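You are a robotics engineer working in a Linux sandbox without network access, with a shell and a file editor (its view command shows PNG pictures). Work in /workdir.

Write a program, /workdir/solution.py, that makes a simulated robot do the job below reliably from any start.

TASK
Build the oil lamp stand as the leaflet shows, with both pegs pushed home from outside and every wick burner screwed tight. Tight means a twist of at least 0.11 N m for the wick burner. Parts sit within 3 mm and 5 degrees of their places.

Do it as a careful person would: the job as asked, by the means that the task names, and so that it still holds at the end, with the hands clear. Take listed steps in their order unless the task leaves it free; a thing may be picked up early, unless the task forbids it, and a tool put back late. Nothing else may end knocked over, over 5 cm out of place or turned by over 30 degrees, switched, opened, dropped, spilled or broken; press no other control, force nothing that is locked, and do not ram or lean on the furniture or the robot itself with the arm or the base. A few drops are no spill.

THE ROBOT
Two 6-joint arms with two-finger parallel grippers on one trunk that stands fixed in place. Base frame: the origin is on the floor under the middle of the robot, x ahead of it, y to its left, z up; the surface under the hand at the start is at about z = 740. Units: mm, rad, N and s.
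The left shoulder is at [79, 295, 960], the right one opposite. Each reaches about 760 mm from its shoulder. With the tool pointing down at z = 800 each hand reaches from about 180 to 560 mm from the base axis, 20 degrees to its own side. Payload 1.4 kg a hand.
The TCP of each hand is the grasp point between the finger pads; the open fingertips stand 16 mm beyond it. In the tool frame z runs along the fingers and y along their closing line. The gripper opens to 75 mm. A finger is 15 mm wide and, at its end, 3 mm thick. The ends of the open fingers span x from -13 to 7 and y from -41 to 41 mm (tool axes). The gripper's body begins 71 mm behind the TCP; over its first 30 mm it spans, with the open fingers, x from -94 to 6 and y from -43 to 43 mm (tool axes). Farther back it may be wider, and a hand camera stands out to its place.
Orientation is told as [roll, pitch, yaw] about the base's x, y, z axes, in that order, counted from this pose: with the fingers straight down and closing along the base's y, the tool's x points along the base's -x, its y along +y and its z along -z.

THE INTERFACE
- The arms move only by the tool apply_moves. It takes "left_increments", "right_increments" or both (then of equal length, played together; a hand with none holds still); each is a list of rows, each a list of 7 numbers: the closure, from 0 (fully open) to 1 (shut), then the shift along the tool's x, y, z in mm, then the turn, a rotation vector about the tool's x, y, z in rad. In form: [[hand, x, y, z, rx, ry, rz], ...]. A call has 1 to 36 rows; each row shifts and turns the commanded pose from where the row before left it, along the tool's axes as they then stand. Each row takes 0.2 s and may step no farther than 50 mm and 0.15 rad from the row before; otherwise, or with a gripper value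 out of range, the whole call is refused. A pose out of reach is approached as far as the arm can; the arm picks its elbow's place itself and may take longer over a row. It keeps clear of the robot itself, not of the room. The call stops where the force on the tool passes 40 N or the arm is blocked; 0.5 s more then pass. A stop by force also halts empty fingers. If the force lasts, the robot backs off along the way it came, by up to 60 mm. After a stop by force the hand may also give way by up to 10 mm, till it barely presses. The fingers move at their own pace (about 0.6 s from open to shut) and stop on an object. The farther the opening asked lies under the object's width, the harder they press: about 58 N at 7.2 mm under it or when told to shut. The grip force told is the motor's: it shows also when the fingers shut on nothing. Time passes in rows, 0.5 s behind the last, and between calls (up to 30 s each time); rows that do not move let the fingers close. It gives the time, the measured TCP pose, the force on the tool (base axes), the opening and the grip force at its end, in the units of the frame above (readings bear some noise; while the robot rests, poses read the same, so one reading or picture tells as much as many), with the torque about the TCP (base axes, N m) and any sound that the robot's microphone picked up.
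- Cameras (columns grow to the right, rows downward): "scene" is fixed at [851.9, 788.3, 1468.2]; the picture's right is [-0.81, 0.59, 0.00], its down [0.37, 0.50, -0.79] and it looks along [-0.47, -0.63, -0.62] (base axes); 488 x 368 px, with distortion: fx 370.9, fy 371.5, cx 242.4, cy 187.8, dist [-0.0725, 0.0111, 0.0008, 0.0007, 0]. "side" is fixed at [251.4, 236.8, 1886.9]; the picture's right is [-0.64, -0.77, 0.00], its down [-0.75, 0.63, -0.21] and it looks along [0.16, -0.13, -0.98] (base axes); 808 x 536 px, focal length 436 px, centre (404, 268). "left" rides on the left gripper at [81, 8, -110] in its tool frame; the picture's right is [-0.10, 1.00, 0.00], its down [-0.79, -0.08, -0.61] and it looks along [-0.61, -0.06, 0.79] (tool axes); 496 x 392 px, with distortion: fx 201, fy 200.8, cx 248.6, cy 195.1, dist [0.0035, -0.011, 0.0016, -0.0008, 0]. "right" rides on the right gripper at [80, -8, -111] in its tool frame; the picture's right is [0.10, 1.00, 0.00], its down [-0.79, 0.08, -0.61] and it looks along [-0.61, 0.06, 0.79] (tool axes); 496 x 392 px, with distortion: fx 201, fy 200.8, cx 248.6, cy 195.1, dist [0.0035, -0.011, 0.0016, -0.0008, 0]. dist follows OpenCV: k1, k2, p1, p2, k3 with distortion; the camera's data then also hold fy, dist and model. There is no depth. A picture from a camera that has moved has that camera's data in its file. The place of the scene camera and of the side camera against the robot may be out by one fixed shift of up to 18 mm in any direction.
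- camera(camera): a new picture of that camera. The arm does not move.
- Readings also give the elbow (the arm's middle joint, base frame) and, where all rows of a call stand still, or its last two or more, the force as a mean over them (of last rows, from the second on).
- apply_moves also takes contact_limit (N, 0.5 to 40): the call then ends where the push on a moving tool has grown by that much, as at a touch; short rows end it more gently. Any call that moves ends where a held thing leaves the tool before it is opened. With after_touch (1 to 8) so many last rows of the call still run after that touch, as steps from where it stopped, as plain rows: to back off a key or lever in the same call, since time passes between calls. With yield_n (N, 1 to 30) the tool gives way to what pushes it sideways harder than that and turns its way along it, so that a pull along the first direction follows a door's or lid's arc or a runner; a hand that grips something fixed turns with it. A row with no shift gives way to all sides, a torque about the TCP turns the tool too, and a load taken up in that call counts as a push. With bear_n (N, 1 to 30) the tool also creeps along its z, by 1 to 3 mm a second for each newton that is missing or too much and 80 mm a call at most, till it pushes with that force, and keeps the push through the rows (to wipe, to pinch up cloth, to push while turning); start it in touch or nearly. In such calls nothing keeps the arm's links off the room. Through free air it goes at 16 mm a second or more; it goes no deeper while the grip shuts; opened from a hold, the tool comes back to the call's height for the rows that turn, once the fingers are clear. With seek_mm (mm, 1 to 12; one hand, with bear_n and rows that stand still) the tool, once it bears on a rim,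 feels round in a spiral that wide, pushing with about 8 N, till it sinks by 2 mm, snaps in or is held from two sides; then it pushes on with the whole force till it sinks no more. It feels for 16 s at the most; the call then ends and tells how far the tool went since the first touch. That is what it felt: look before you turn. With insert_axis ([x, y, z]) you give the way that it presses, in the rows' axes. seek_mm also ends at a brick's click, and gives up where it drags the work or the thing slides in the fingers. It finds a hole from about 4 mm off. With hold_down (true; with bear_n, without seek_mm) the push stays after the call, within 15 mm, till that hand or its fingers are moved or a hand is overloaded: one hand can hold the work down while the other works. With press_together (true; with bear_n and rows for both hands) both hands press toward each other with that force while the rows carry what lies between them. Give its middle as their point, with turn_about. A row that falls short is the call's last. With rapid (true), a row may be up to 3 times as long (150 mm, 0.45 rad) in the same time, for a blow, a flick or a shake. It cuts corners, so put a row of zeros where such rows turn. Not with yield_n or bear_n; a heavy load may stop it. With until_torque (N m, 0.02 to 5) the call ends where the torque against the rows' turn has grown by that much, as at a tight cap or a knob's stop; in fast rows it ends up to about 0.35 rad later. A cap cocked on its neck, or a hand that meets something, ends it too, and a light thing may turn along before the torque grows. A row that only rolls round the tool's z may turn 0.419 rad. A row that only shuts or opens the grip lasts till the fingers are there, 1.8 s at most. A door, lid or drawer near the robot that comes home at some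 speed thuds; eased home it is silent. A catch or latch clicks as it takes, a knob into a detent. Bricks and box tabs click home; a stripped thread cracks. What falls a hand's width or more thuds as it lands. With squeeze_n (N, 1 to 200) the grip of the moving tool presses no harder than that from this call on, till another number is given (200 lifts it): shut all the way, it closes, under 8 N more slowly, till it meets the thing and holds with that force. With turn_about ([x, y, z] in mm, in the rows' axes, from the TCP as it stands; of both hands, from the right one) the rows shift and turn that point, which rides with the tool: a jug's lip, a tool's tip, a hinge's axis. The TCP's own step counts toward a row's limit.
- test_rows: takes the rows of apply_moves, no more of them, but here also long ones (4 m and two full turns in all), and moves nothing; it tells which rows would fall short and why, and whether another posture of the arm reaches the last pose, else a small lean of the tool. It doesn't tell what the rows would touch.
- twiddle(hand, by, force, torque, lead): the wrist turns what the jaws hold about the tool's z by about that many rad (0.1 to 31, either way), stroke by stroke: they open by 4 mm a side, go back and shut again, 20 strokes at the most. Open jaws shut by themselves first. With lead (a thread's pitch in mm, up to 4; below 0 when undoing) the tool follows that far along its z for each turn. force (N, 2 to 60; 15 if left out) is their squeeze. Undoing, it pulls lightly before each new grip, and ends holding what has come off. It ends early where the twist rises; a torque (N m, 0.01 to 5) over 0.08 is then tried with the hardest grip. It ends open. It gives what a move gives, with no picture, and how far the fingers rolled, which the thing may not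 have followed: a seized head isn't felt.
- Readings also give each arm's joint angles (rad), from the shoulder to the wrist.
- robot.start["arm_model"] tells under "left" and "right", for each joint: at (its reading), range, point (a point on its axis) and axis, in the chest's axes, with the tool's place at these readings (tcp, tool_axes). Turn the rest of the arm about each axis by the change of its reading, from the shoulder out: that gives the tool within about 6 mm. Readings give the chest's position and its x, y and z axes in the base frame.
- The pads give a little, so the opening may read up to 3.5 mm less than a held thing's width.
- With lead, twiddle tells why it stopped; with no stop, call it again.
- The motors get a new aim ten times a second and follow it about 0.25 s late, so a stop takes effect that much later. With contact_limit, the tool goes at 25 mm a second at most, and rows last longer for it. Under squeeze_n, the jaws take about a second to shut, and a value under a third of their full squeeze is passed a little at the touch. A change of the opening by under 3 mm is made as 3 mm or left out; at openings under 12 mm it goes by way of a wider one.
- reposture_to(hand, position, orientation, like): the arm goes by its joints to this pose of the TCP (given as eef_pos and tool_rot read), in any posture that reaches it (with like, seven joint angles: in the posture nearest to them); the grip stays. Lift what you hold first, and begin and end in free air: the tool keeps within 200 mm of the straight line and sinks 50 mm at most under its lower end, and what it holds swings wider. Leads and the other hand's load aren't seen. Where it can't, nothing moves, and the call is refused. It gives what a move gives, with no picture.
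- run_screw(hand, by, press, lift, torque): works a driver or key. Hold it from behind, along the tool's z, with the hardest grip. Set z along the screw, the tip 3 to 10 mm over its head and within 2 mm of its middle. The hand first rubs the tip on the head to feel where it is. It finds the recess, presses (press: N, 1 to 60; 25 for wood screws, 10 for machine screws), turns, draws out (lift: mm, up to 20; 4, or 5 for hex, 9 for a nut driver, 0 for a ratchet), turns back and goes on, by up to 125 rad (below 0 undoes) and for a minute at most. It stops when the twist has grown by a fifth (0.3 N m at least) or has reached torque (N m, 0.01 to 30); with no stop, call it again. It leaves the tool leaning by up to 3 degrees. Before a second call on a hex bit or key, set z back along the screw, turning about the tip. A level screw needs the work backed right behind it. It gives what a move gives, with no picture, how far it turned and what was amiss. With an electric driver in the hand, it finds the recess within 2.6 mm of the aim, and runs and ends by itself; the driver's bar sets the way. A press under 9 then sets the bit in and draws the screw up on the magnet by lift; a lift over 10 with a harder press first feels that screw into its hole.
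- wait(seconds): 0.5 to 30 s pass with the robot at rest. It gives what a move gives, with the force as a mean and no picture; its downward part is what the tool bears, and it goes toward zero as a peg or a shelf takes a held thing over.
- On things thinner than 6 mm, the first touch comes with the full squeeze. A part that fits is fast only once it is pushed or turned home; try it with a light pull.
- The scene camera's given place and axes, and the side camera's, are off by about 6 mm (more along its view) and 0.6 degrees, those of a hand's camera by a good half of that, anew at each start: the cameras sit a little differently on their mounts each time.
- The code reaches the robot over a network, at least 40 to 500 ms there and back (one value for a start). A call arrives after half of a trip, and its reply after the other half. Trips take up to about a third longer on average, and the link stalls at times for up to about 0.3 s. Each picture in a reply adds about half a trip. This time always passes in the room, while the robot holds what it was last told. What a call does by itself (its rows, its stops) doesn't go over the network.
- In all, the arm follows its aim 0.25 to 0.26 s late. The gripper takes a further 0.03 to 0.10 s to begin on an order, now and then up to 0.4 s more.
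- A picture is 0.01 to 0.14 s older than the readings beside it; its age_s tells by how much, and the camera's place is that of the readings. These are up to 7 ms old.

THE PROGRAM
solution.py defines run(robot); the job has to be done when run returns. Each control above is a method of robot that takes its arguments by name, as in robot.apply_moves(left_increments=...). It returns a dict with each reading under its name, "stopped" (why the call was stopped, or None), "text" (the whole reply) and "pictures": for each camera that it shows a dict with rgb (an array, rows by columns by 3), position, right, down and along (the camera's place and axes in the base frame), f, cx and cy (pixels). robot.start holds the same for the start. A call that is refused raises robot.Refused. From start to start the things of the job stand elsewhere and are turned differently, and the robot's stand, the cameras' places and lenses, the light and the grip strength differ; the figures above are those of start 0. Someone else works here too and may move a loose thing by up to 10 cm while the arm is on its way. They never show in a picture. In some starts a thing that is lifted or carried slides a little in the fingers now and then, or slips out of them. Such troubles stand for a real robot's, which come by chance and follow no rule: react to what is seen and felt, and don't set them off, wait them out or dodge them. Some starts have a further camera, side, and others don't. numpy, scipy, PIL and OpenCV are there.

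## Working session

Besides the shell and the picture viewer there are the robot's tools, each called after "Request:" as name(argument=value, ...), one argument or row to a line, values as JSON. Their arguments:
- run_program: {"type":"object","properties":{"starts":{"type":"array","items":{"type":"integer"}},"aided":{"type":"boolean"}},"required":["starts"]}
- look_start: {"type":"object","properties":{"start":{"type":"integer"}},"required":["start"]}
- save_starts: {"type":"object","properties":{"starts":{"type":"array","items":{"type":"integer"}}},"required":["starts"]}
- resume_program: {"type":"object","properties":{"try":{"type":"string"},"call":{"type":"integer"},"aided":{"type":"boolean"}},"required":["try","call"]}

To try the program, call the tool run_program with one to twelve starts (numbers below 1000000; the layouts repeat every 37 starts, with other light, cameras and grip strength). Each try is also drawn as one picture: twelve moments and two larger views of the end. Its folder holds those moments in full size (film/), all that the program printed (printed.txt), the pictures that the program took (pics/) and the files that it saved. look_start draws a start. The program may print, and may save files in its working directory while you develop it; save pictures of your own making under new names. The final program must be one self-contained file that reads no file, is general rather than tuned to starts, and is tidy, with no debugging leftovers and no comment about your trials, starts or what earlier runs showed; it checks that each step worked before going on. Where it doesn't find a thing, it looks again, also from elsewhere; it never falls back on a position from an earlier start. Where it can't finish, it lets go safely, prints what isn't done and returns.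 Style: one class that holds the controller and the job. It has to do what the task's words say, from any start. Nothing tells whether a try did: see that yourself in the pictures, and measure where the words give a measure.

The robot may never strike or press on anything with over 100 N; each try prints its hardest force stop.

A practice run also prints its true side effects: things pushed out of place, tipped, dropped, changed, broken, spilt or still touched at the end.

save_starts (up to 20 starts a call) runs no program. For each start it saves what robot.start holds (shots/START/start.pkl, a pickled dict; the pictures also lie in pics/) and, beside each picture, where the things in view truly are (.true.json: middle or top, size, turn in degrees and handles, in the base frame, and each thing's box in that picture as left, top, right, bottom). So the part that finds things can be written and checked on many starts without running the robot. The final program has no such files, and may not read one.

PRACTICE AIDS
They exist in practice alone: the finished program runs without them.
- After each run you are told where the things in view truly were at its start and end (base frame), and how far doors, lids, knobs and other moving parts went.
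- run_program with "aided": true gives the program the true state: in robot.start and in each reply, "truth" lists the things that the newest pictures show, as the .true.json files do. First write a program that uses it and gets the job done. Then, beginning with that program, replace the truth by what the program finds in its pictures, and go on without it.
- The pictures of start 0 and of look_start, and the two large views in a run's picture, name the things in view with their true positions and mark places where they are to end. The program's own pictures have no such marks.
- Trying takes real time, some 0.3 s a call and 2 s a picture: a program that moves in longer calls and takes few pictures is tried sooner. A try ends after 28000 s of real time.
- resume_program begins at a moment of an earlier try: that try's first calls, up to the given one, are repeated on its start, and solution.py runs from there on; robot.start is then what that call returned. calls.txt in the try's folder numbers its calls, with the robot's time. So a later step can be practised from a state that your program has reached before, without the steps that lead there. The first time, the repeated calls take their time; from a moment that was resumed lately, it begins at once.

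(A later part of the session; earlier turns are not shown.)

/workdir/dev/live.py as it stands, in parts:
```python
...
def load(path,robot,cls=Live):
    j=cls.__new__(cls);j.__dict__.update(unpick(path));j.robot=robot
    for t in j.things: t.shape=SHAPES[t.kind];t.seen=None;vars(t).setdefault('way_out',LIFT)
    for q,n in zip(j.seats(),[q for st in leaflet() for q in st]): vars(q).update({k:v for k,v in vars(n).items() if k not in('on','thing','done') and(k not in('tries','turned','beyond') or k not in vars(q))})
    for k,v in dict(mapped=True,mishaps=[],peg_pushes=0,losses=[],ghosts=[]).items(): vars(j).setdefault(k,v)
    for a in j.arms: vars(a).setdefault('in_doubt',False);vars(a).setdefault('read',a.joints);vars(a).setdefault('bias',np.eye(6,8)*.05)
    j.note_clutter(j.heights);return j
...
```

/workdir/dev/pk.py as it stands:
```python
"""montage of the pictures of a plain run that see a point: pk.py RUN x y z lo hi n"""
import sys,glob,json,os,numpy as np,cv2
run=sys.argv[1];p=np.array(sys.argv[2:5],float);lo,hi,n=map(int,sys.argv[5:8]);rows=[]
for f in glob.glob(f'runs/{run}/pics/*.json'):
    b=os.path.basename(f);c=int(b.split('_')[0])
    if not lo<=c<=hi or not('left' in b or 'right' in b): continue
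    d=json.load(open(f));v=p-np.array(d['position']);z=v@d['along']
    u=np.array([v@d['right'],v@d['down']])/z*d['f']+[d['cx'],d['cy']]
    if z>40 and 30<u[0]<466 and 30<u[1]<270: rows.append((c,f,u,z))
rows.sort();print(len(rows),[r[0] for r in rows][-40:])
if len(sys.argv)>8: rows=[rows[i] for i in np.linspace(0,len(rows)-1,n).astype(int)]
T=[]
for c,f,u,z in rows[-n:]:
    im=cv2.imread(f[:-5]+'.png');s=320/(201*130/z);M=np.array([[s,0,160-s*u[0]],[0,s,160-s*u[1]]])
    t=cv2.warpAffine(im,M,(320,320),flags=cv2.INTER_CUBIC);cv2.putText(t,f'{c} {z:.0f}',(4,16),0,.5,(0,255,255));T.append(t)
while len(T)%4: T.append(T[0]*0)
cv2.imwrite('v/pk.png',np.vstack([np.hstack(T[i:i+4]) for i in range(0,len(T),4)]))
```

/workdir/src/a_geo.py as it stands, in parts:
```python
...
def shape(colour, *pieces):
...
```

View /workdir/v/pk.png

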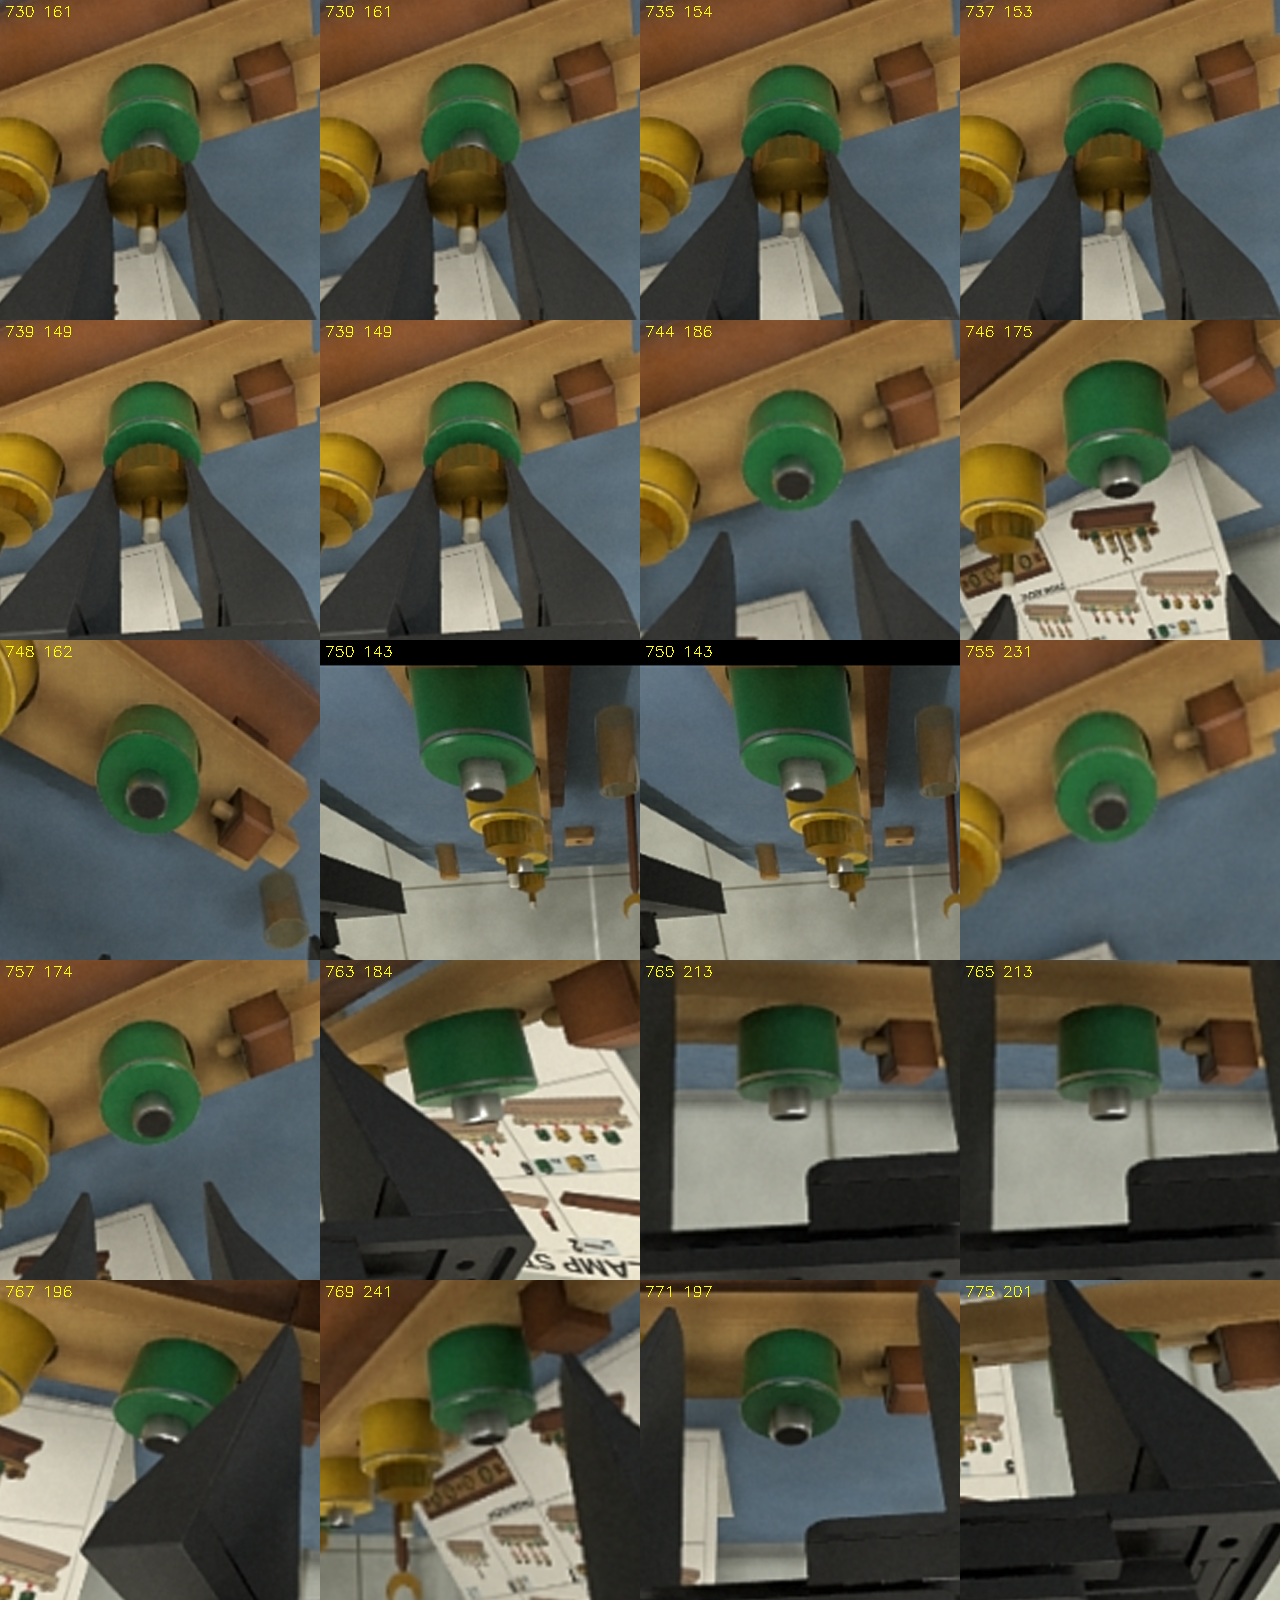

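```bash
cd /workdir && sed -n 1600,1915p dev/job.py
```

```text
                place = self.hints.pop()
            else:
                odds = ((self.table_top > 30) * (1 + 20 * (np.abs(self.heights - 70) < 60))).ravel()
                place = self.random.choice(CELLS[:, :, 0].reshape(-1, 3), p=odds / odds.sum())
            view = self.peek(np.r_[place[:2], level + 20], nearest=250)
            if view:
                yield view

    # ------------------------------------------------------------ choosing moves

    def seats(self):
        return [seat for step in self.steps for seat in step]

    def seat_pose(self, seat, height=0.0):
        """Where a part belongs, or so much before that on its way in."""
        if seat.on is None:
            return self.where(seat.thing)
        under = self.where(seat.on.thing) if seat.on.thing else self.seat_pose(seat.on)
        return under @ seat.frame @ shift(height * Z)

    def planned(self, steps):
        return [(SHAPES[seat.kind], self.seat_pose(seat)) for step in steps for seat in step if not seat.thing]

    def loose(self, *kinds):
        return [thing for kind in kinds or GRIPS.keys() - {"rail"} for thing in self.sure(kind) if not thing.seat]

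    def strain(self, joints):
        """A cost for postures near the ends of the joints' travel, or with a nearly straight elbow."""
        spare, elbow = np.minimum(joints - LOWEST, HIGHEST - joints).min(-1), joints[..., 2]
        return (0.12 / spare + 2 * ramp(elbow, 1.0, 0.4) ** 2 + 8 * ramp(elbow, 0.7, 0.45)
                + 0.3 * joints[..., 5] ** 2)

    def rate(self, arm, kind, frame, bodies, slack, way_in=LIFT):
        """The cost of each grip, under each symmetry, on a part at a pose among other bodies."""
        choices = GRIPS[kind]
        tools = frame @ SYMMETRIES[kind] @ np.array([grip.frame for grip in choices])[:, None]
        widths = np.array([grip.width for grip in choices])[:, None]
        costs = np.full(tools.shape[:2], np.inf)
        joints = self.reach(arm, np.stack([tools, tools @ shift(-18 * Z), tools @ shift(-STANDOFF * Z),
                                           shift(way_in) @ tools]))
        cramped = np.isnan(joints[2, ..., 0]) & (kind == "peg")  # the fingers soon clear a peg
        joints[2][cramped] = joints[1][cramped]
        able = np.isfinite(joints[..., 0]).all(0) & (tools[..., 2, 2] < 0.1)
        others = solids_of(bodies + TRUNK)
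        for width in np.unique(widths[able.any(1)]):
            chosen, wide = able & (widths == width), min(width + 2 * slack, OPENING)
            room = np.full(chosen.shape, 99.0)
            for stage, gap in ((0, wide), (0, width), (1, wide), (2, wide), (3, width)):
                room[chosen] = np.minimum(room[chosen], self.clearance(arm, joints[stage][chosen], gap, others))
                chosen &= room > 1.5
            costs[chosen] = 4 / room[chosen] + self.strain(joints[0][chosen])
        lean = np.arctan2(-tools[..., 2, 0], -tools[..., 2, 2])
        eyes = apply(tools[np.isfinite(costs)] @ shift(-STANDOFF * Z), arm.mount[None, :3, 3])[:, 0]
        costs[np.isfinite(costs)] += 2.5 * hidden(eyes, frame[:3, 3] + way_in, others)
        for tool in self.mishaps:
            costs += 5 * (np.linalg.norm((tools - tool) * [80, 80, 80, 1], axis=(-2, -1)) < 70)
        return (costs + 2 * (lean - 0.2) ** 2 + 3 * tools[..., 2, 1] ** 2 + 2 * cramped
                + np.array([grip.cost for grip in choices])[:, None])

    def station(self, kind, frame, bodies, slack, way_in=LIFT, thing=None, seat=None):
        """A pose at which a part is taken or left, with the costs of all grips of both arms."""
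        costs = np.array([self.rate(arm, kind, frame, bodies, slack, way_in) for arm in self.arms])
        return Record(kind=kind, frame=frame, slack=slack, way_in=way_in, thing=thing, seat=seat,
                      costs=costs, best=costs.min(2))

    def start_of(self, thing, bodies):
        return self.station(thing.kind, self.where(thing), bodies, SNUG if thing.parent else SLACK,
                            thing.way_out, thing=thing)

    def stops_for(self, thing):
        """Free places on the table where a part can be left, in the rests that may help."""
        bodies = self.bodies(thing) + self.planned(self.steps)
        grid = np.mgrid[250:500:15, -540:541:15, TABLE + 15:TABLE + 16].reshape(3, -1).T
        solids = solids_of(bodies + TRUNK)
        room = np.min([distance(grid, solids), sample(self.clutter, grid), sample(self.table_top, grid) + 10], 0)
        awkward = np.linalg.norm(np.abs(grid[:, :2]) - [350, 170], axis=1) / 8
        families = RESTS[thing.kind][thing.kind == "peg":1 if self.upright(thing) and thing.kind != "peg" else None]
        stops = []
        for _ in range(8):
            best = np.argmax(np.minimum(room, 110) - awkward)
            for frame in shift(grid[best] - 15 * Z) @ np.concatenate([family[::2] for family in families]):
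                skin = apply(frame, thing.shape.skin)
                if min(distance(skin, solids).min(), sample(self.clutter, skin).min(),
                       sample(self.table_top, skin).min() - 10) > 12:
                    stops.append(self.station(thing.kind, frame, bodies, SLACK))
                    stops[-1].best += (110 - min(room[best], 110)) / 30
            room = np.minimum(room, np.linalg.norm(grid - grid[best], axis=1) - 60)
        return stops

    def find_way(self, things, seats, ignored=()):
        """The moves of the cheapest way from a part to a seat or, with no seats, aside."""
        def link(one, two):
            return (one.best + two.best).min() if one.kind == two.kind else np.inf

        starts = [self.start_of(thing, self.bodies(thing, *ignored)) for thing in things]
        ends = [self.station(seat.kind, self.seat_pose(seat, seat.short),
                             self.bodies(*ignored, *(thing for thing in things if thing.parent)), SNUG,
                             (seat.rim + 8) * self.seat_pose(seat)[:3, 2], seat=seat) for seat in seats]
        direct = np.array([[link(start, end) for end in ends] for start in starts])
        pairs = sorted(zip(*linear_sum_assignment(np.minimum(direct, 25))), key=lambda pair: direct[pair])
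        if pairs and direct[pairs[0]] < 14:
            return [self.move_between(starts[pairs[0][0]], ends[pairs[0][1]])]
        for start in sorted(starts, key=lambda each: each.best.min()):
            if np.isinf(start.best.min()):
                break
            stops = self.stops_for(start.thing)
            nodes = [start, *stops, *ends]
            graph = np.array([[np.inf if one.seat else link(one, two) + 6 for two in nodes] for one in nodes])
            costs, before = csgraph.dijkstra(graph, indices=0, return_predecessors=True)
            costs[:len(nodes) - len(ends) if ends else 1] = np.inf
            if np.isfinite(costs.min()):
                way = [costs.argmin()]
                while way[0]:
                    way.insert(0, before[way[0]])
                return [self.move_between(nodes[one], nodes[two]) for one, two in zip(way, way[1:])]
        return []

    def move_between(self, start, end):
        arm, index = np.unravel_index((start.best + end.best).argmin(), start.best.shape)
        taken, left = (SYMMETRIES[start.kind][each.costs[arm, index].argmin()] for each in (start, end))
        grip = GRIPS[start.kind][index]
        tools = np.array([start.frame @ taken, end.frame @ left]) @ grip.frame
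        passed = [tools @ shift(-back * Z) for back in (0, 18, STANDOFF)] + [shift([start.way_in, end.way_in]) @ tools]
        return Record(arm=self.arms[arm], thing=start.thing, end=end, width=grip.width,
                      gap=min(grip.width + 2 * start.slack, OPENING),
                      turn=taken @ inverse(left), grip=left @ grip.frame, tools=np.concatenate(passed))

    def rooms(self, things, arm, tools, gap):
        """How near the arm comes to each of some things with its tool at these poses."""
        centres, radii = self.balls(arm, self.reach(arm, tools, spare=0.0), gap)
        return np.array([np.nanmin(distance(centres.reshape(-1, 3), solids_of([(thing.shape, self.where(thing))]))
                                   .reshape(-1, len(radii)) - radii) for thing in things])

    def within_reach(self, thing, *ignored):
        return np.isfinite(self.start_of(thing, self.bodies(thing, *ignored)).best.min())

    def next_move(self, things, seats):
        """A move that brings one of these parts on, if need be by clearing a neighbour away."""
        if moves := self.find_way(things, seats):
            return moves[0]
        movable = [thing for thing in self.loose() if thing not in things and self.within_reach(thing)]
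        if movable and (moves := self.find_way(things, seats, movable)):
            rooms = [self.rooms(movable, move.arm, move.tools, move.gap) for move in moves]
            return self.clearing(movable[np.min(rooms, 0).argmin()])
        for thing in things:
            if not (thing.parent or self.within_reach(thing, *movable)):
                thing.trusted, thing.eyes = False, []  # it may have been mistaken
        raise Setback("no grip reaches the %s" % things[0].kind)

    def clearing(self, thing):
        if moves := self.find_way([thing], []):
            return moves[0]
        raise Setback("there is no room to work")

    # ------------------------------------------------------------ taking and carrying

    def sight(self, arm, thing, doubt):
        """Takes a picture in which a thing has to be found, if need be a little out of place."""
        view = self.look(arm)
        return thing in self.things and (self.found(thing) or self.measure(view, thing, doubt))

    def in_tool_axes(self, arm, covariance, thing):
        """A covariance about the point of pinch in the tool's axes, as one of a thing's pose."""
        tool = self.where(arm.tool)
        change = lever(self.where(thing)[:3, 3] - apply(tool, PINCH[None])[0]) @ twice(tool[:3, :3])
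        return change @ covariance @ change.T

    def approach(self, arm, thing, grip, gap, alone=True):
        """Brings the open fingers round a part, and makes sure on the way that it is still there."""
        def at(back):
            return self.where(thing) @ grip @ shift(-back * Z)

        def check(needed):
            if not self.sight(arm, thing, ASKEW if thing.parent else self.sliding(thing, 5, 0.1)) and needed:
                thing.trusted = not thing.seen or thing.seen.count < 25
            if (thing not in self.sure(thing.kind)
                    or (np.abs(difference(at(0), planned)) > [12] * 3 + [0.25] * 3).any()):
                raise Setback("the %s is not where it was" % thing.kind)

        planned = at(0)
        far = self.reach(arm, between(at(STANDOFF), at(120)))
        if np.isfinite(far).all() and self.clearance(arm, far, gap, self.obstacles(arm)).min() > 5:
            self.travel(arm, at(120), gap, alone)
            check(needed=False)
            self.glide(arm, at(STANDOFF), pace=25)
        else:
            self.travel(arm, self.behind(arm, at(0)), gap, alone)
        check(needed=True)
        self.settle(arm, self.behind(arm, at(0)), 4, shift(PINCH), tries=1)
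        self.glide(arm, at(12))
        check(needed=False)
        self.settle(arm, at(0), 1.5, shift(PINCH), tries=5)
        if np.linalg.norm(self.miss(arm, at(0), shift(PINCH))[:3]) > 5:
            raise Setback("the hand does not get to the %s" % thing.kind)

    def shut_on(self, arms, thing, widths):
        self.fingers(arms, 0, squeeze_n=SQUEEZE[thing.kind])
        if not all(-5 < self.gap(arm) - width < 3 for arm, width in zip(arms, widths)):
            self.loosen(thing, self.sliding(thing, 4, 0.1))
            raise Setback("the fingers missed the %s" % thing.kind)

    def pick(self, move):
        arm, thing = move.arm, move.thing
        thing.frame = thing.frame @ move.turn
        self.approach(arm, thing, move.grip, move.gap)
        self.shut_on([arm], thing, [move.width])
        arm.origin, arm.width = self.where(thing), self.gap(arm)
        self.hold(arm, thing, move.grip)
        self.look(arm)
        self.draw_out(arm)
        self.check_load(arm)

    def draw_out(self, arm):
        """Lifts the carried part off the table, or draws it out of a seat."""
        way, arm.load.way_out = arm.load.way_out, LIFT
        self.glide(arm, shift(way) @ self.where(arm.tool))

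    def hold(self, arm, thing, grip):
        """Notes that the fingers have shut on a thing, and so have centred and squared it."""
        self.attach(thing, arm.tool)
        self.loosen(thing, self.in_tool_axes(arm, spread([0.7, 3, 0.3], [0.04, 0.006, 0.06]), thing))
        arm.load, arm.in_doubt = thing, False
        sight = unit(self.where(thing)[:3, 3] - self.where(arm.camera)[:3, 3])
        self.assume(arm.image, thing, np.eye(4), spread(0.15, 0.006) + shift_doubt(sight, 2))
        offset = difference(shift(PINCH), thing.frame @ grip @ shift(PINCH))
        slopes = np.zeros((6, len(self.covariance)))
        slopes[:, thing.at] = lever(PINCH - thing.frame[:3, 3])
        squared = np.array([X, Z])
        if thing.kind == "finial":  # its round shaft may be held at any roll
            squared = unit(np.cross(Y, thing.frame[None, :3, 2]))
            self.loosen(thing, turn_doubt(self.where(thing)[:3, 2], 0.15 * (not self.upright(thing))))
        information = block_diag(np.outer(Y, Y) / 0.4 ** 2, squared.T @ squared / 0.01 ** 2)
        self.update(slopes, information, information @ offset)

    def holds(self, arm):
        return self.gap(arm) > arm.width - 6

    def check_load(self, arm):
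        """Looks how the carried thing now sits between the fingers, where it may have slid down."""
        thing = arm.load
        if not self.holds(arm):
            raise Setback("the %s slipped out" % thing.kind)
        self.loosen(thing, self.in_tool_axes(arm, spread([0.3, 0.05, 0.3], [0.002, 0.004, 0.002]), thing))
        picture, slide = self.picture(arm), spread([0.5, 0.5, 5], 0)
        view = self.view(arm, picture)
        fast, slid = (self.match(view, thing, doubt) for doubt in (0, slide))
        if fast and slid and slid.good and slid.support > fast.support + 0.07 and slid.step[2] < -1:
            self.measure(view, thing, slide)
            arm.in_doubt = True
        self.look(arm, picture)
        arm.in_doubt |= self.amiss(thing)

    def witness(self, arm):
        """Has the other hand's camera see the carried thing from the side, where any slip shows."""
        thing, other, closing = arm.load, self.other(arm), self.where(arm.tool)[:3, 1]
        doubt = self.in_tool_axes(arm, spread([3, 0.3, 3], [0.01, 0.1, 0.01]), thing)
        arm.in_doubt, seen = False, False
        for scale in () if thing.kind in ("peg", "burner") else (1, 1, 9):  # the fingers hide these two
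            if not self.go_and_see([other], self.where(thing)[:3, 3], 170, lambda sight: -400 * abs(sight @ closing)):
                break
            view, before = self.view(other, self.picture(other)), self.state()
            self.loosen(thing, scale * doubt)
            self.track(view)
            if seen := self.found(thing) and thing.seen.support > 0.6:
                break
            self.restore(before)
        self.park(other)
        self.look(arm)
        if not seen and self.amiss(thing) and not self.sight(arm, thing, 4 * doubt):
            raise Setback("the %s is not seen in the hand" % thing.kind)

    def carrying(self, arm, frame):
        """The tool pose that brings the carried thing to a pose."""
        return frame @ inverse(arm.load.frame)

    def align(self, arm, target, tolerance, rounds):
        """Brings the carried thing to a pose that a function gives, by sight."""
        for _ in range(rounds):
            self.check_load(arm)
            if arm.in_doubt:
                self.witness(arm)
            if self.settle(arm, self.carrying(arm, target()), tolerance, arm.load.frame) == 0:
                return

    def release(self, arm, parent):
        """Lets go of the carried thing and draws the hand back; tells whether it is still seen."""
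        thing, arm.load = arm.load, None
        self.attach(thing, parent)
        thing.votes = 0
        self.loosen(thing, spread(1, np.array([1, 1, thing.kind not in ROUND]) * 0.02))
        self.fingers([arm], self.gap(arm) + 11)
        self.relax(arm)
        self.back_off(arm)
        return self.sight(arm, thing, spread(3, 0.06))

    def set_down(self, arm, frame):
        """Leaves the carried part on the table."""
        thing = arm.load
        self.travel(arm, self.carrying(arm, shift(LIFT) @ frame))
        self.align(arm, lambda: shift(6 * Z) @ frame, 1.5, rounds=2)
        self.glide(arm, self.carrying(arm, shift(-2 * Z) @ frame), pace=5, learn=False)
        if not self.release(arm, None):
            thing.trusted = False
            raise Setback("the %s did not stay where it was left" % thing.kind)

    def put_back(self, arm):
        """Leaves the carried part where it came from or, if the hand cannot, at a free place."""
        thing = arm.load
        frames = [arm.origin] if apply(arm.origin, thing.shape.skin)[:, 2].min() < TABLE + 8 else []
        frames = np.reshape(frames + [stop.frame for stop in self.stops_for(thing)], (-1, 1, 4, 4))
        frames = (frames @ SYMMETRIES[thing.kind]).reshape(-1, 4, 4)
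        tools = self.carrying(arm, frames)
        joints = self.reach(arm, np.stack([tools, shift(LIFT) @ tools, tools @ shift(-STANDOFF * Z)], 1))
        for index in np.flatnonzero(np.isfinite(joints).all((1, 2))):
            if self.clearance(arm, joints[index], self.gap(arm) + 11, self.obstacles(arm)).min() > 1:
                return self.set_down(arm, frames[index])
```

```bash
cd /workdir && sed -n 1942,2056p dev/job.py
```

```text
    def feel_round(self, arm, seat, depth):
        """Slides the carried part over the rim of its seat in a spiral, till it drops in."""
        touch = self.offset(arm.load, seat)[2]
        for inner in (1.0, 2.5, 4.0):
            angles, radii = np.linspace(0, 6 * np.pi, 33), np.linspace(inner, inner + 1.5, 33)
            points = np.column_stack([radii * np.cos(angles), radii * np.sin(angles), np.full(33, touch - 3.5)])
            way = self.through(arm, self.carrying(arm, self.seat_pose(seat) @ shift(points)))
            self.send([(arm, self.with_lead(arm, way[1:]))])
            if self.offset(arm.load, seat)[2] < touch - min(depth, 2):
                return

    def check_stand(self, arm):
        """Makes sure that the stand was seen in the last view, or is in one more."""
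        base, *parts = self.stand()
        if not any(map(self.found, [base, *parts])) and not self.sight(arm, base, self.sliding(base, 5, 0.02)):
            self.loosen(base, self.sliding(base, 15, 0.05))
            base.trusted = bool(parts)
            raise Setback("the stand is not where it was")

    def enter(self, arm, seat):
        """Brings the carried part into the mouth of its seat, by sight and by touch."""
        thing, depth = arm.load, min((seat.rim - seat.short) / 2, 3) + 0.75 * seat.give
        for attempt in range(12):
            aside = shift(np.r_[self.random.normal(0, 0.3 * (attempt > 1) * np.sqrt(attempt), 2), 0])
            arm.in_doubt |= attempt % 3 == 2
            self.align(arm, lambda: self.seat_pose(seat, seat.rim + 4) @ aside, 0.8, rounds=3)
            self.check_stand(arm)
            tap = self.seat_pose(seat, seat.rim - 6 - seat.give) @ aside
            self.glide(arm, self.carrying(arm, tap), pace=5, learn=False)
            if attempt % 2 and seat.kind != "burner" and self.offset(thing, seat)[2] > seat.rim - depth:
                self.feel_round(arm, seat, depth)
                self.sink(arm, seat, seat.rim - 6 - seat.give)
            self.loosen(seat.on.thing, spread([0.3, 0.3, 0.05], 0.002))
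            self.check_load(arm)
            swivelled = seat.kind == "burner" and self.amiss(thing) and thing.seen.support < 0.4
            if self.offset(thing, seat)[2] < seat.rim - depth and not swivelled:
                if self.go_home(arm, seat):
                    return
                arm.in_doubt = True
            self.sink(arm, seat, seat.rim + 4)
        raise Setback("the %s does not find its seat" % seat.kind)

    def go_home(self, arm, seat):
        """Moves the carried part on into its seat; tells whether it got there."""
        if seat.kind == "peg":
            return self.slide_home(arm, seat)
        if seat.kind == "finial":  # a hard push beside the hole would swivel it in the fingers
            self.sink(arm, seat, seat.rim - 10)
            if self.offset(arm.load, seat)[2] > seat.rim / 2:
                return False
        for force in (0, 6, 11):
            if force:
                self.press([(arm, -force * self.seat_pose(seat)[:3, 2], self.where(arm.load)[:3, 3])])
            self.sink(arm, seat, seat.short - 3)
            step = self.offset(arm.load, seat)
            if step[2] < seat.short + 1.2:
                return True
            if np.hypot(*step[:2]) > 4.5 + seat.play:
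                return False
        return step[2] < seat.short + (2.5 if seat.short else 4)

    def slide_home(self, arm, seat):
        """Slides a peg in as far as the fingers let it, and holds it up so that its head clears the rail."""
        for lift in (1.5, 2.5, 3.5):
            self.sink(arm, seat, seat.short - 3, lift)
            if self.offset(arm.load, seat)[2] > seat.short + 5:
                self.press([(arm, -6 * self.seat_pose(seat)[:3, 2], self.where(arm.load)[:3, 3])])
                self.sink(arm, seat, seat.short - 3, lift)
            left = self.offset(arm.load, seat)[2] - seat.short
            if left < 0.5 or left > 6:
                break
            if lift < 3:
                self.sink(arm, seat, seat.short + 6)
        return left < 4.5

    def insert(self, arm, seat):
        thing = arm.load
        over = seat.rim + (34 if seat.kind == "chimney" else 18)
        for height in (over, over - 10):
            tool = self.carrying(arm, self.seat_pose(seat, height))
            if np.isfinite(self.reach(arm, tool)).all():
                break
        self.travel(arm, tool)
        thing.way_out = (seat.rim - seat.short + 10) * self.seat_pose(seat)[:3, 2]
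        arm.in_doubt |= seat.kind in ("post", "finial") and tool[2, 2] < -0.7  # its camera sees them end on
        self.enter(arm, seat)
        self.release(arm, seat.on.thing)
        self.confirm(thing, seat)

    def confirm(self, thing, seat):
        """Counts a part as seated if it is seen in its seat, which from then on holds it true."""
        seat.tries += 1
        short, supports = {"peg": min(8 + 3 * seat.tries, 20), "burner": 7}.get(seat.kind, 0), []
        if seat.kind == "finial":
            self.see_heading(thing)
        for _ in range(3):
            if self.found(thing) and self.in_place(thing, seat, short):
                break
            self.loosen(thing, ASKEW / 2 if seat.kind == "burner" else spread(1, 0.02))
            view = self.peek(self.where(thing)[:3, 3] + 20 * Z)
            if view and not self.found(thing):
                self.measure(view, thing, spread(3, 0.06))
            supports += [thing.seen.support] if thing.seen else []
        if max(supports, default=1) < 0.42:
            self.lose(thing)
            raise Setback("the %s did not stay in its seat" % thing.kind)
        if not self.in_place(thing, seat, short):
            raise Setback("the %s does not sit right" % thing.kind)
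        seat.thing, thing.seat, seat.done = thing, seat, not short
        axes = twice(self.seat_pose(seat)[:3, :3])
        information = axes @ np.linalg.inv(spread(
            [seat.play, seat.play, 0.3 + 3 * short], [0.005 + short / 800] * 2 + [1])) @ axes.T
        self.update(self.relative(thing, seat.on.thing)[1], information,
                    -information @ axes @ self.offset(thing, seat))
```

```bash
cd /workdir && cat > dev/m2.py <<'E'
import sys,cv2,numpy as np
run=sys.argv[1];T=[]
for n in sys.argv[2:]:
    im=cv2.imread(f'runs/{run}/pics/{n}.png');im=cv2.resize(im,(744,588),interpolation=cv2.INTER_CUBIC);cv2.putText(im,n,(4,16),0,.5,(0,255,255));T.append(im)
while len(T)%2: T.append(T[0]*0)
cv2.imwrite('v/m2.png',np.vstack([np.hstack(T[i:i+2]) for i in range(0,len(T),2)]))
E
./py dev/m2.py 039_start92345 739_left 744_left 746_left 748_left 750_left 767_left
```

```text
(no output)
```

View /workdir/v/m2.png

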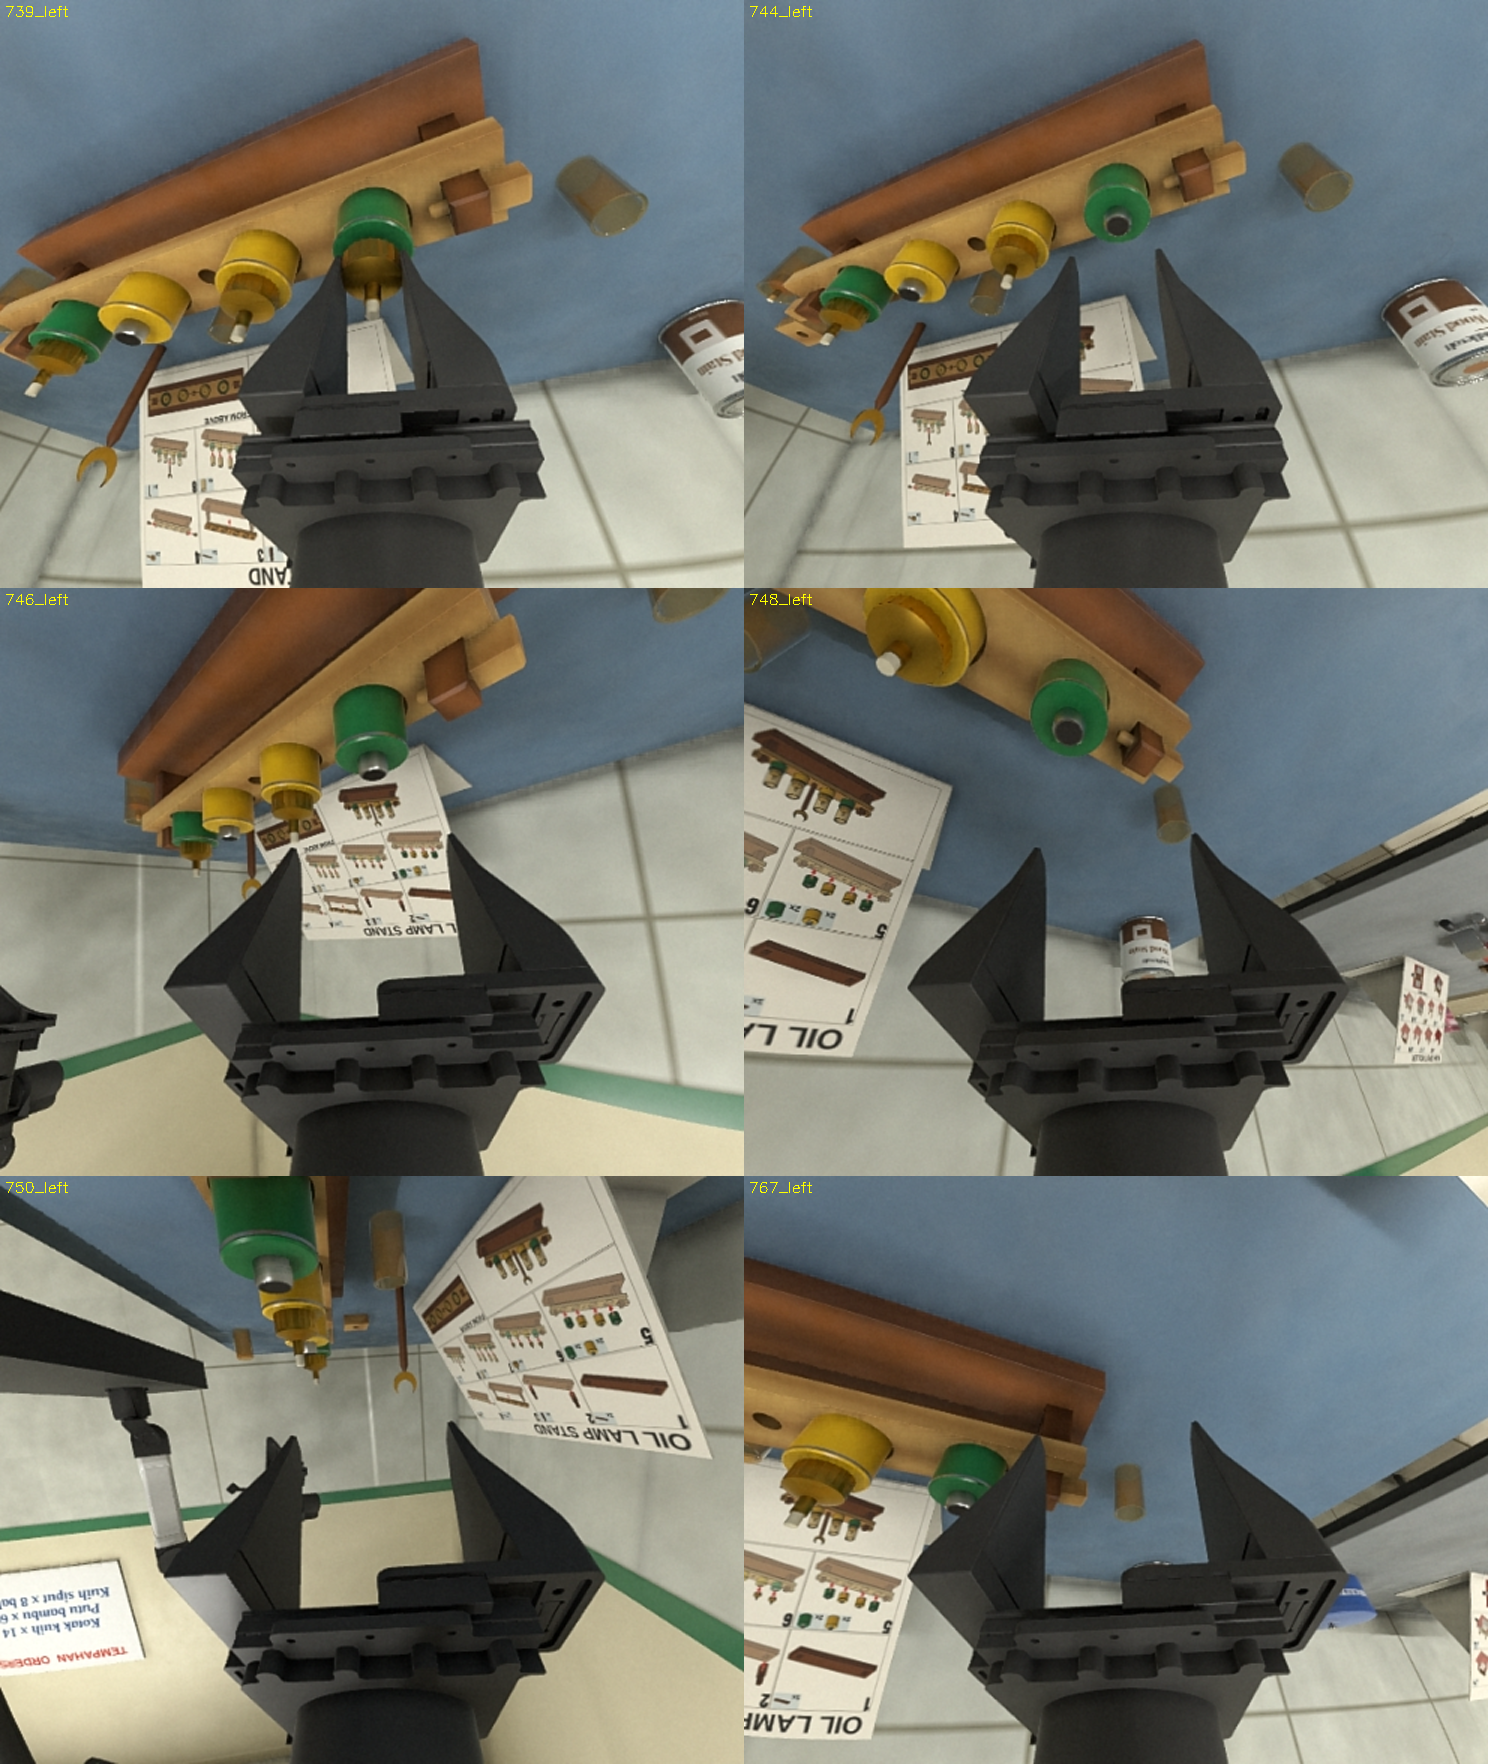

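```bash
cd /workdir && ./py - <<'E'
import cv2,numpy as np
T=[]
for n in ['08_1651s','09_2043s','10_2800s','11_3102s']:
    im=cv2.imread(f'runs/039_start92345/film/{n}.png');print(im.shape)
    h,w=im.shape[:2]
    T.append(cv2.resize(im[int(h*.35):int(h*.95),int(w*.15):int(w*.75)],None,fx=800/(w*.6),fy=800/(w*.6),interpolation=cv2.INTER_CUBIC))
cv2.imwrite('v/m2.png',np.vstack([np.hstack(T[:2]),np.hstack(T[2:])]))
E
./py dev/pk.py 039_start92345 460 200 775 744 2000 24 all
```

```text
(400, 640, 3)
(400, 640, 3)
(400, 640, 3)
(400, 640, 3)
114 [1104, 1107, 1109, 1116, 1129, 1131, 1135, 1138, 1141, 1143, 1145, 1150, 1160, 1162, 1168, 1170, 1173, 1175, 1184, 1186, 1195, 1200, 1204, 1206, 1211, 1218, 1228, 1230, 1235, 1237, 1242, 1248, 1257, 1259, 1265, 1268, 1272, 1274, 1276, 1281]
```

View /workdir/v/m2.png

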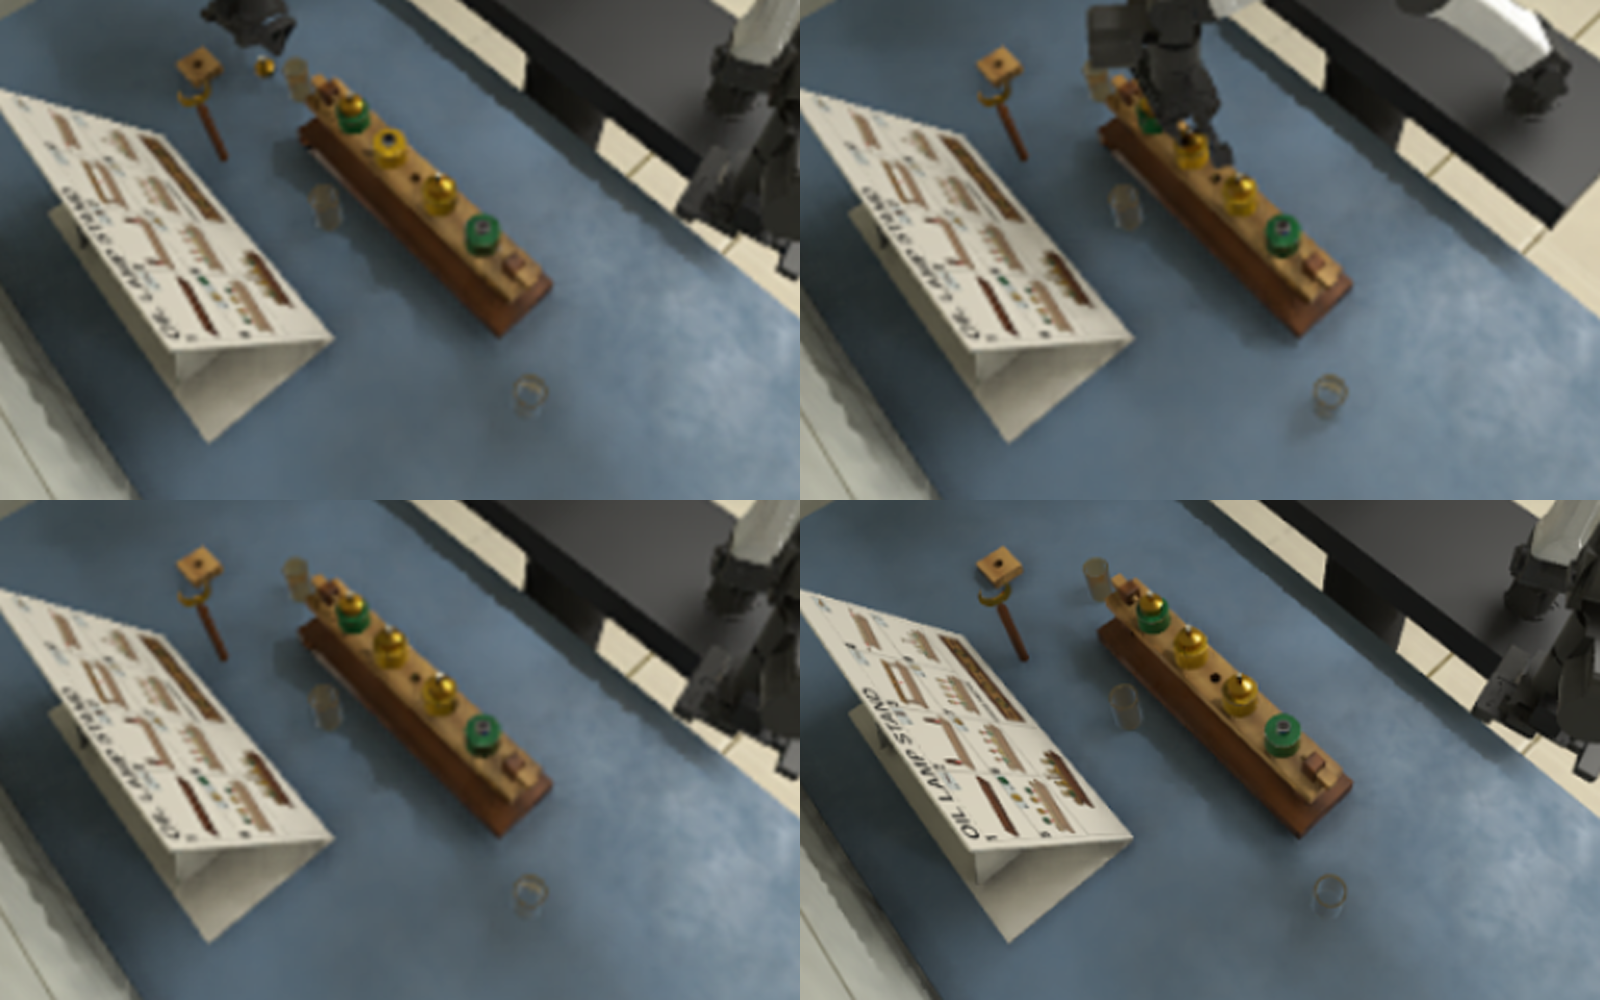

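```bash
cd /workdir && sed -n 655,690p runs/039_start92345/calls.txt | tr '\n' ';'; echo; ./py - <<'E'
import json,numpy as np
for n in (726,728,730,735,737,739,744):
    d=json.load(open(f'runs/039_start92345/pics/{n}_left.json'));print(n,np.round(d['position'],1),np.round(d['along'],3))
E
grep -n "burner" dev/job.py | head -40; grep -n "def back_off" -A22 dev/job.py; grep -n "def relax" -A14 dev/job.py; grep -n "def fingers" -A18 dev/job.py
```

```text
655 1470.2 s camera;656 1472.9 s apply_moves;657 1473.2 s camera;658 1475.2 s apply_moves;659 1476.6 s apply_moves;660 1477.7 s reposture_to;661 1479.1 s apply_moves;662 1480.1 s reposture_to;663 1481.7 s apply_moves;664 1483.1 s apply_moves;665 1485.5 s apply_moves;666 1485.9 s camera;667 1488.0 s apply_moves;668 1488.3 s camera;669 1494.2 s apply_moves;670 1494.6 s camera;671 1497.2 s apply_moves;672 1498.6 s apply_moves;673 1500.1 s apply_moves;674 1501.6 s apply_moves;675 1501.9 s camera;676 1504.0 s apply_moves;677 1504.3 s camera;678 1507.3 s apply_moves;679 1507.7 s camera;680 1510.0 s apply_moves;681 1513.1 s apply_moves;682 1514.1 s reposture_to;683 1517.0 s apply_moves;684 1517.3 s camera;685 1523.8 s apply_moves;686 1524.2 s camera;687 1530.6 s apply_moves;688 1531.0 s camera;689 1538.5 s apply_moves;690 1538.9 s camera;
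726 [496.7 270.2 853.8] [ 0.533 -0.526 -0.663]
728 [496.7 270.1 866. ] [ 0.529 -0.524 -0.667]
730 [ 347.8  239.  1005.6] [ 0.699 -0.248 -0.671]
735 [348.  239.2 995.2] [ 0.709 -0.244 -0.662]
737 [348.5 240.4 994.3] [ 0.708 -0.245 -0.663]
739 [348.  239.7 988.3] [ 0.707 -0.244 -0.664]
744 [ 340.6  242.  1035.2] [ 0.711 -0.246 -0.658]
297:    "burner": shape("yellow", drum(15, 0, 13.6, slope=0.3), drum(3.2, 20, 35, foot=False)),
302:ROUND = ("green", "yellow", "burner", "chimney")
303:COUNTS = {"base": 1, "rail": 1, "post": 2, "finial": 1, "green": 2, "yellow": 2, "burner": 4, "peg": 2,
450:    "burner": [(0 * Z, 30, 10 * Z, 0), (0 * Z, 30, 12.5 * Z, 0.5)],
465:             "burner": [(15, 0)], "chimney": [(19, 0)], "finial": [(7, 90)]}.get(kind, [])
495:            [seat("burner", lamp, shift(42.3 * Z), 9.7, 6.2) for lamp in lamps],
818:SQUEEZE = {"post": 40, "rail": 45, "peg": 45, "green": 25, "yellow": 25, "burner": 30, "chimney": 12,
1065:        if thing.parent is None and thing.kind in ("post", "green", "yellow", "burner") and self.toppled(thing):
1857:        for scale in () if thing.kind in ("peg", "burner") else (1, 1, 9):  # the fingers hide these two
1972:            if attempt % 2 and seat.kind != "burner" and self.offset(thing, seat)[2] > seat.rim - depth:
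1977:            swivelled = seat.kind == "burner" and self.amiss(thing) and thing.seen.support < 0.4
2035:        short, supports = {"peg": min(8 + 3 * seat.tries, 20), "burner": 7}.get(seat.kind, 0), []
2041:            self.loosen(thing, ASKEW / 2 if seat.kind == "burner" else spread(1, 0.02))
2189:    # ------------------------------------------------------------ pegs and burners
2266:    def screwing_grip(self, burner):
2267:        """The arm, the grip and the two headings between which a burner is best turned."""
2268:        options, frame = [], shift(self.seat_pose(burner.seat)[:3, 3])
2270:            costs = np.maximum(*(self.rate(arm, "burner", shift(height * Z) @ frame, self.bodies(burner), 6)
2271:                                 for height in (0, burner.seat.short)))
2275:                options.append((spans.min(), arm, GRIPS["burner"][index], first * np.pi / 12, count * np.pi / 12))
2278:            raise Setback("no grip can turn a burner")
2282:        """Turns the gripped burner while bearing on it with a force, which keeps its lamp still.
2299:        """Turns a burner down to its stop, and on till the twist is there or its lamp has long turned along."""
2300:        burner, lamp = seat.thing, seat.on.thing
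2301:        arm, grip, high, low = self.screwing_grip(burner)
2304:            centre = self.seat_pose(seat, self.offset(burner, seat)[2])[:3, 3]
2308:        self.sight(arm, burner, spread(2, 0.02))
2315:            self.sight(arm, burner, spread([0.5, 0.5, 2], 0.02))
2317:            height, start = self.offset(burner, seat)[2], self.where(arm.tool)
2321:                raise Setback("the fingers missed a burner")
2323:            twist = self.stroke(arm, at(headings), force * (at_stop * lean - Z), self.where(burner)[:3, 3])
2328:            burner.frame = shift(-np.clip(angle * PITCH / (2 * np.pi), 0, max(height, 0)) * Z) @ burner.frame
2329:            self.loosen(burner, spread([0.1, 0.1, 0.5], [0.003, 0.003, 0]))
2337:            raise Setback("a burner does not get tight")
2358:        if placed and placed[0].kind == "burner":
1445:    def back_off(self, arm):
1446-        self.glide(arm, self.behind(arm, self.where(arm.tool)))
1447-
1448-    def travel(self, arm, tool, gap=None, alone=True):
1449-        if alone:
1450-            self.park(self.other(arm))
1451-        arm.parked, goal = False, self.reach(arm, tool, spare=0.0)
1452-        if np.isnan(goal).any():
1453-            raise Setback("out of the %s arm's reach" % arm.name)
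1454-        cramped = gap and self.clearance(arm, arm.joints, gap, self.obstacles(arm)) < 4
1455-        if gap is not None and not cramped:
1456-            arm.closure = 1 - gap / OPENING
1457-        self.follow([(arm, self.route(arm, goal, self.gap(arm) if gap is None or cramped else gap))], 35.0)
1458-        if cramped:
1459-            self.fingers([arm], gap)
1460-
1461-    def park(self, arm):
1462-        if not arm.parked:
1463-            self.travel(arm, aimed([290, 430 * arm.side, 1000], 0.2 * arm.side, 0.15), OPENING, alone=False)
1464-            arm.parked = True
1465-
1466-    def miss(self, arm, tool, point=np.eye(4)):
1467-        """The step that a point on the tool still has to make for the tool to be at a pose."""
1422:    def relax(self, arm):
1423-        """Commands the arm to be just where it is, after a call that changed its command."""
1424-        arm.aim = arm.joints + arm.lead.mean(0)
1425-        tool = forward(arm.side, arm.aim)
1426-        self.take(self.robot.reposture_to(
1427-            hand=arm.name, position=tool[:3, 3].tolist(), like=np.insert(arm.aim, 2, 0).tolist(),
1428-            orientation=Rotation.from_matrix((tool @ DOWN)[:3, :3]).as_euler("xyz").tolist()))
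1429-
1430-    def through(self, arm, tools):
1431-        """The present posture, and those that take the tool on through these poses."""
1432-        way = self.reach(arm, tools, spare=0.0)
1433-        if np.isnan(way).any():
1434-            raise Setback("out of the %s arm's reach" % arm.name)
1435-        return np.vstack([arm.joints, way])
1436-
1478:    def fingers(self, arms, gap, **options):
1479-        for arm in arms:
1480-            arm.closure = float(np.clip(1 - gap / OPENING, 0, 1))
1481-        self.send([(arm, [arm.aim] * 4) for arm in arms], **options)
1482-
1483-    def loaded(self, arm, joints, wrench):
1484-        """The command that makes the arm, in a posture, bear on something with a force and torque."""
1485-        torques = wrench @ jacobian(arm.side, self.true_joints(arm, joints))
1486-        bend = torques / STIFFNESS
1487-        return joints + arm.lead.mean(0) + bend + np.clip(bend / 0.01, -1, 1) * STICTION
1488-
1489-    def press(self, pushes):
1490-        """Pushes with (arm, force, point) for a moment, and eases off again."""
1491-        aims = []
1492-        for arm, force, point in pushes:
1493-            wrench = np.r_[force, np.cross(point - self.where(arm.tool)[:3, 3], force)]
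1494-            aims.append((arm, [self.loaded(arm, arm.joints, share * wrench)
1495-                               for share in (0.2, 0.4, 0.6, 0.8, 1, 1)]))
1496-        self.send(aims)
```

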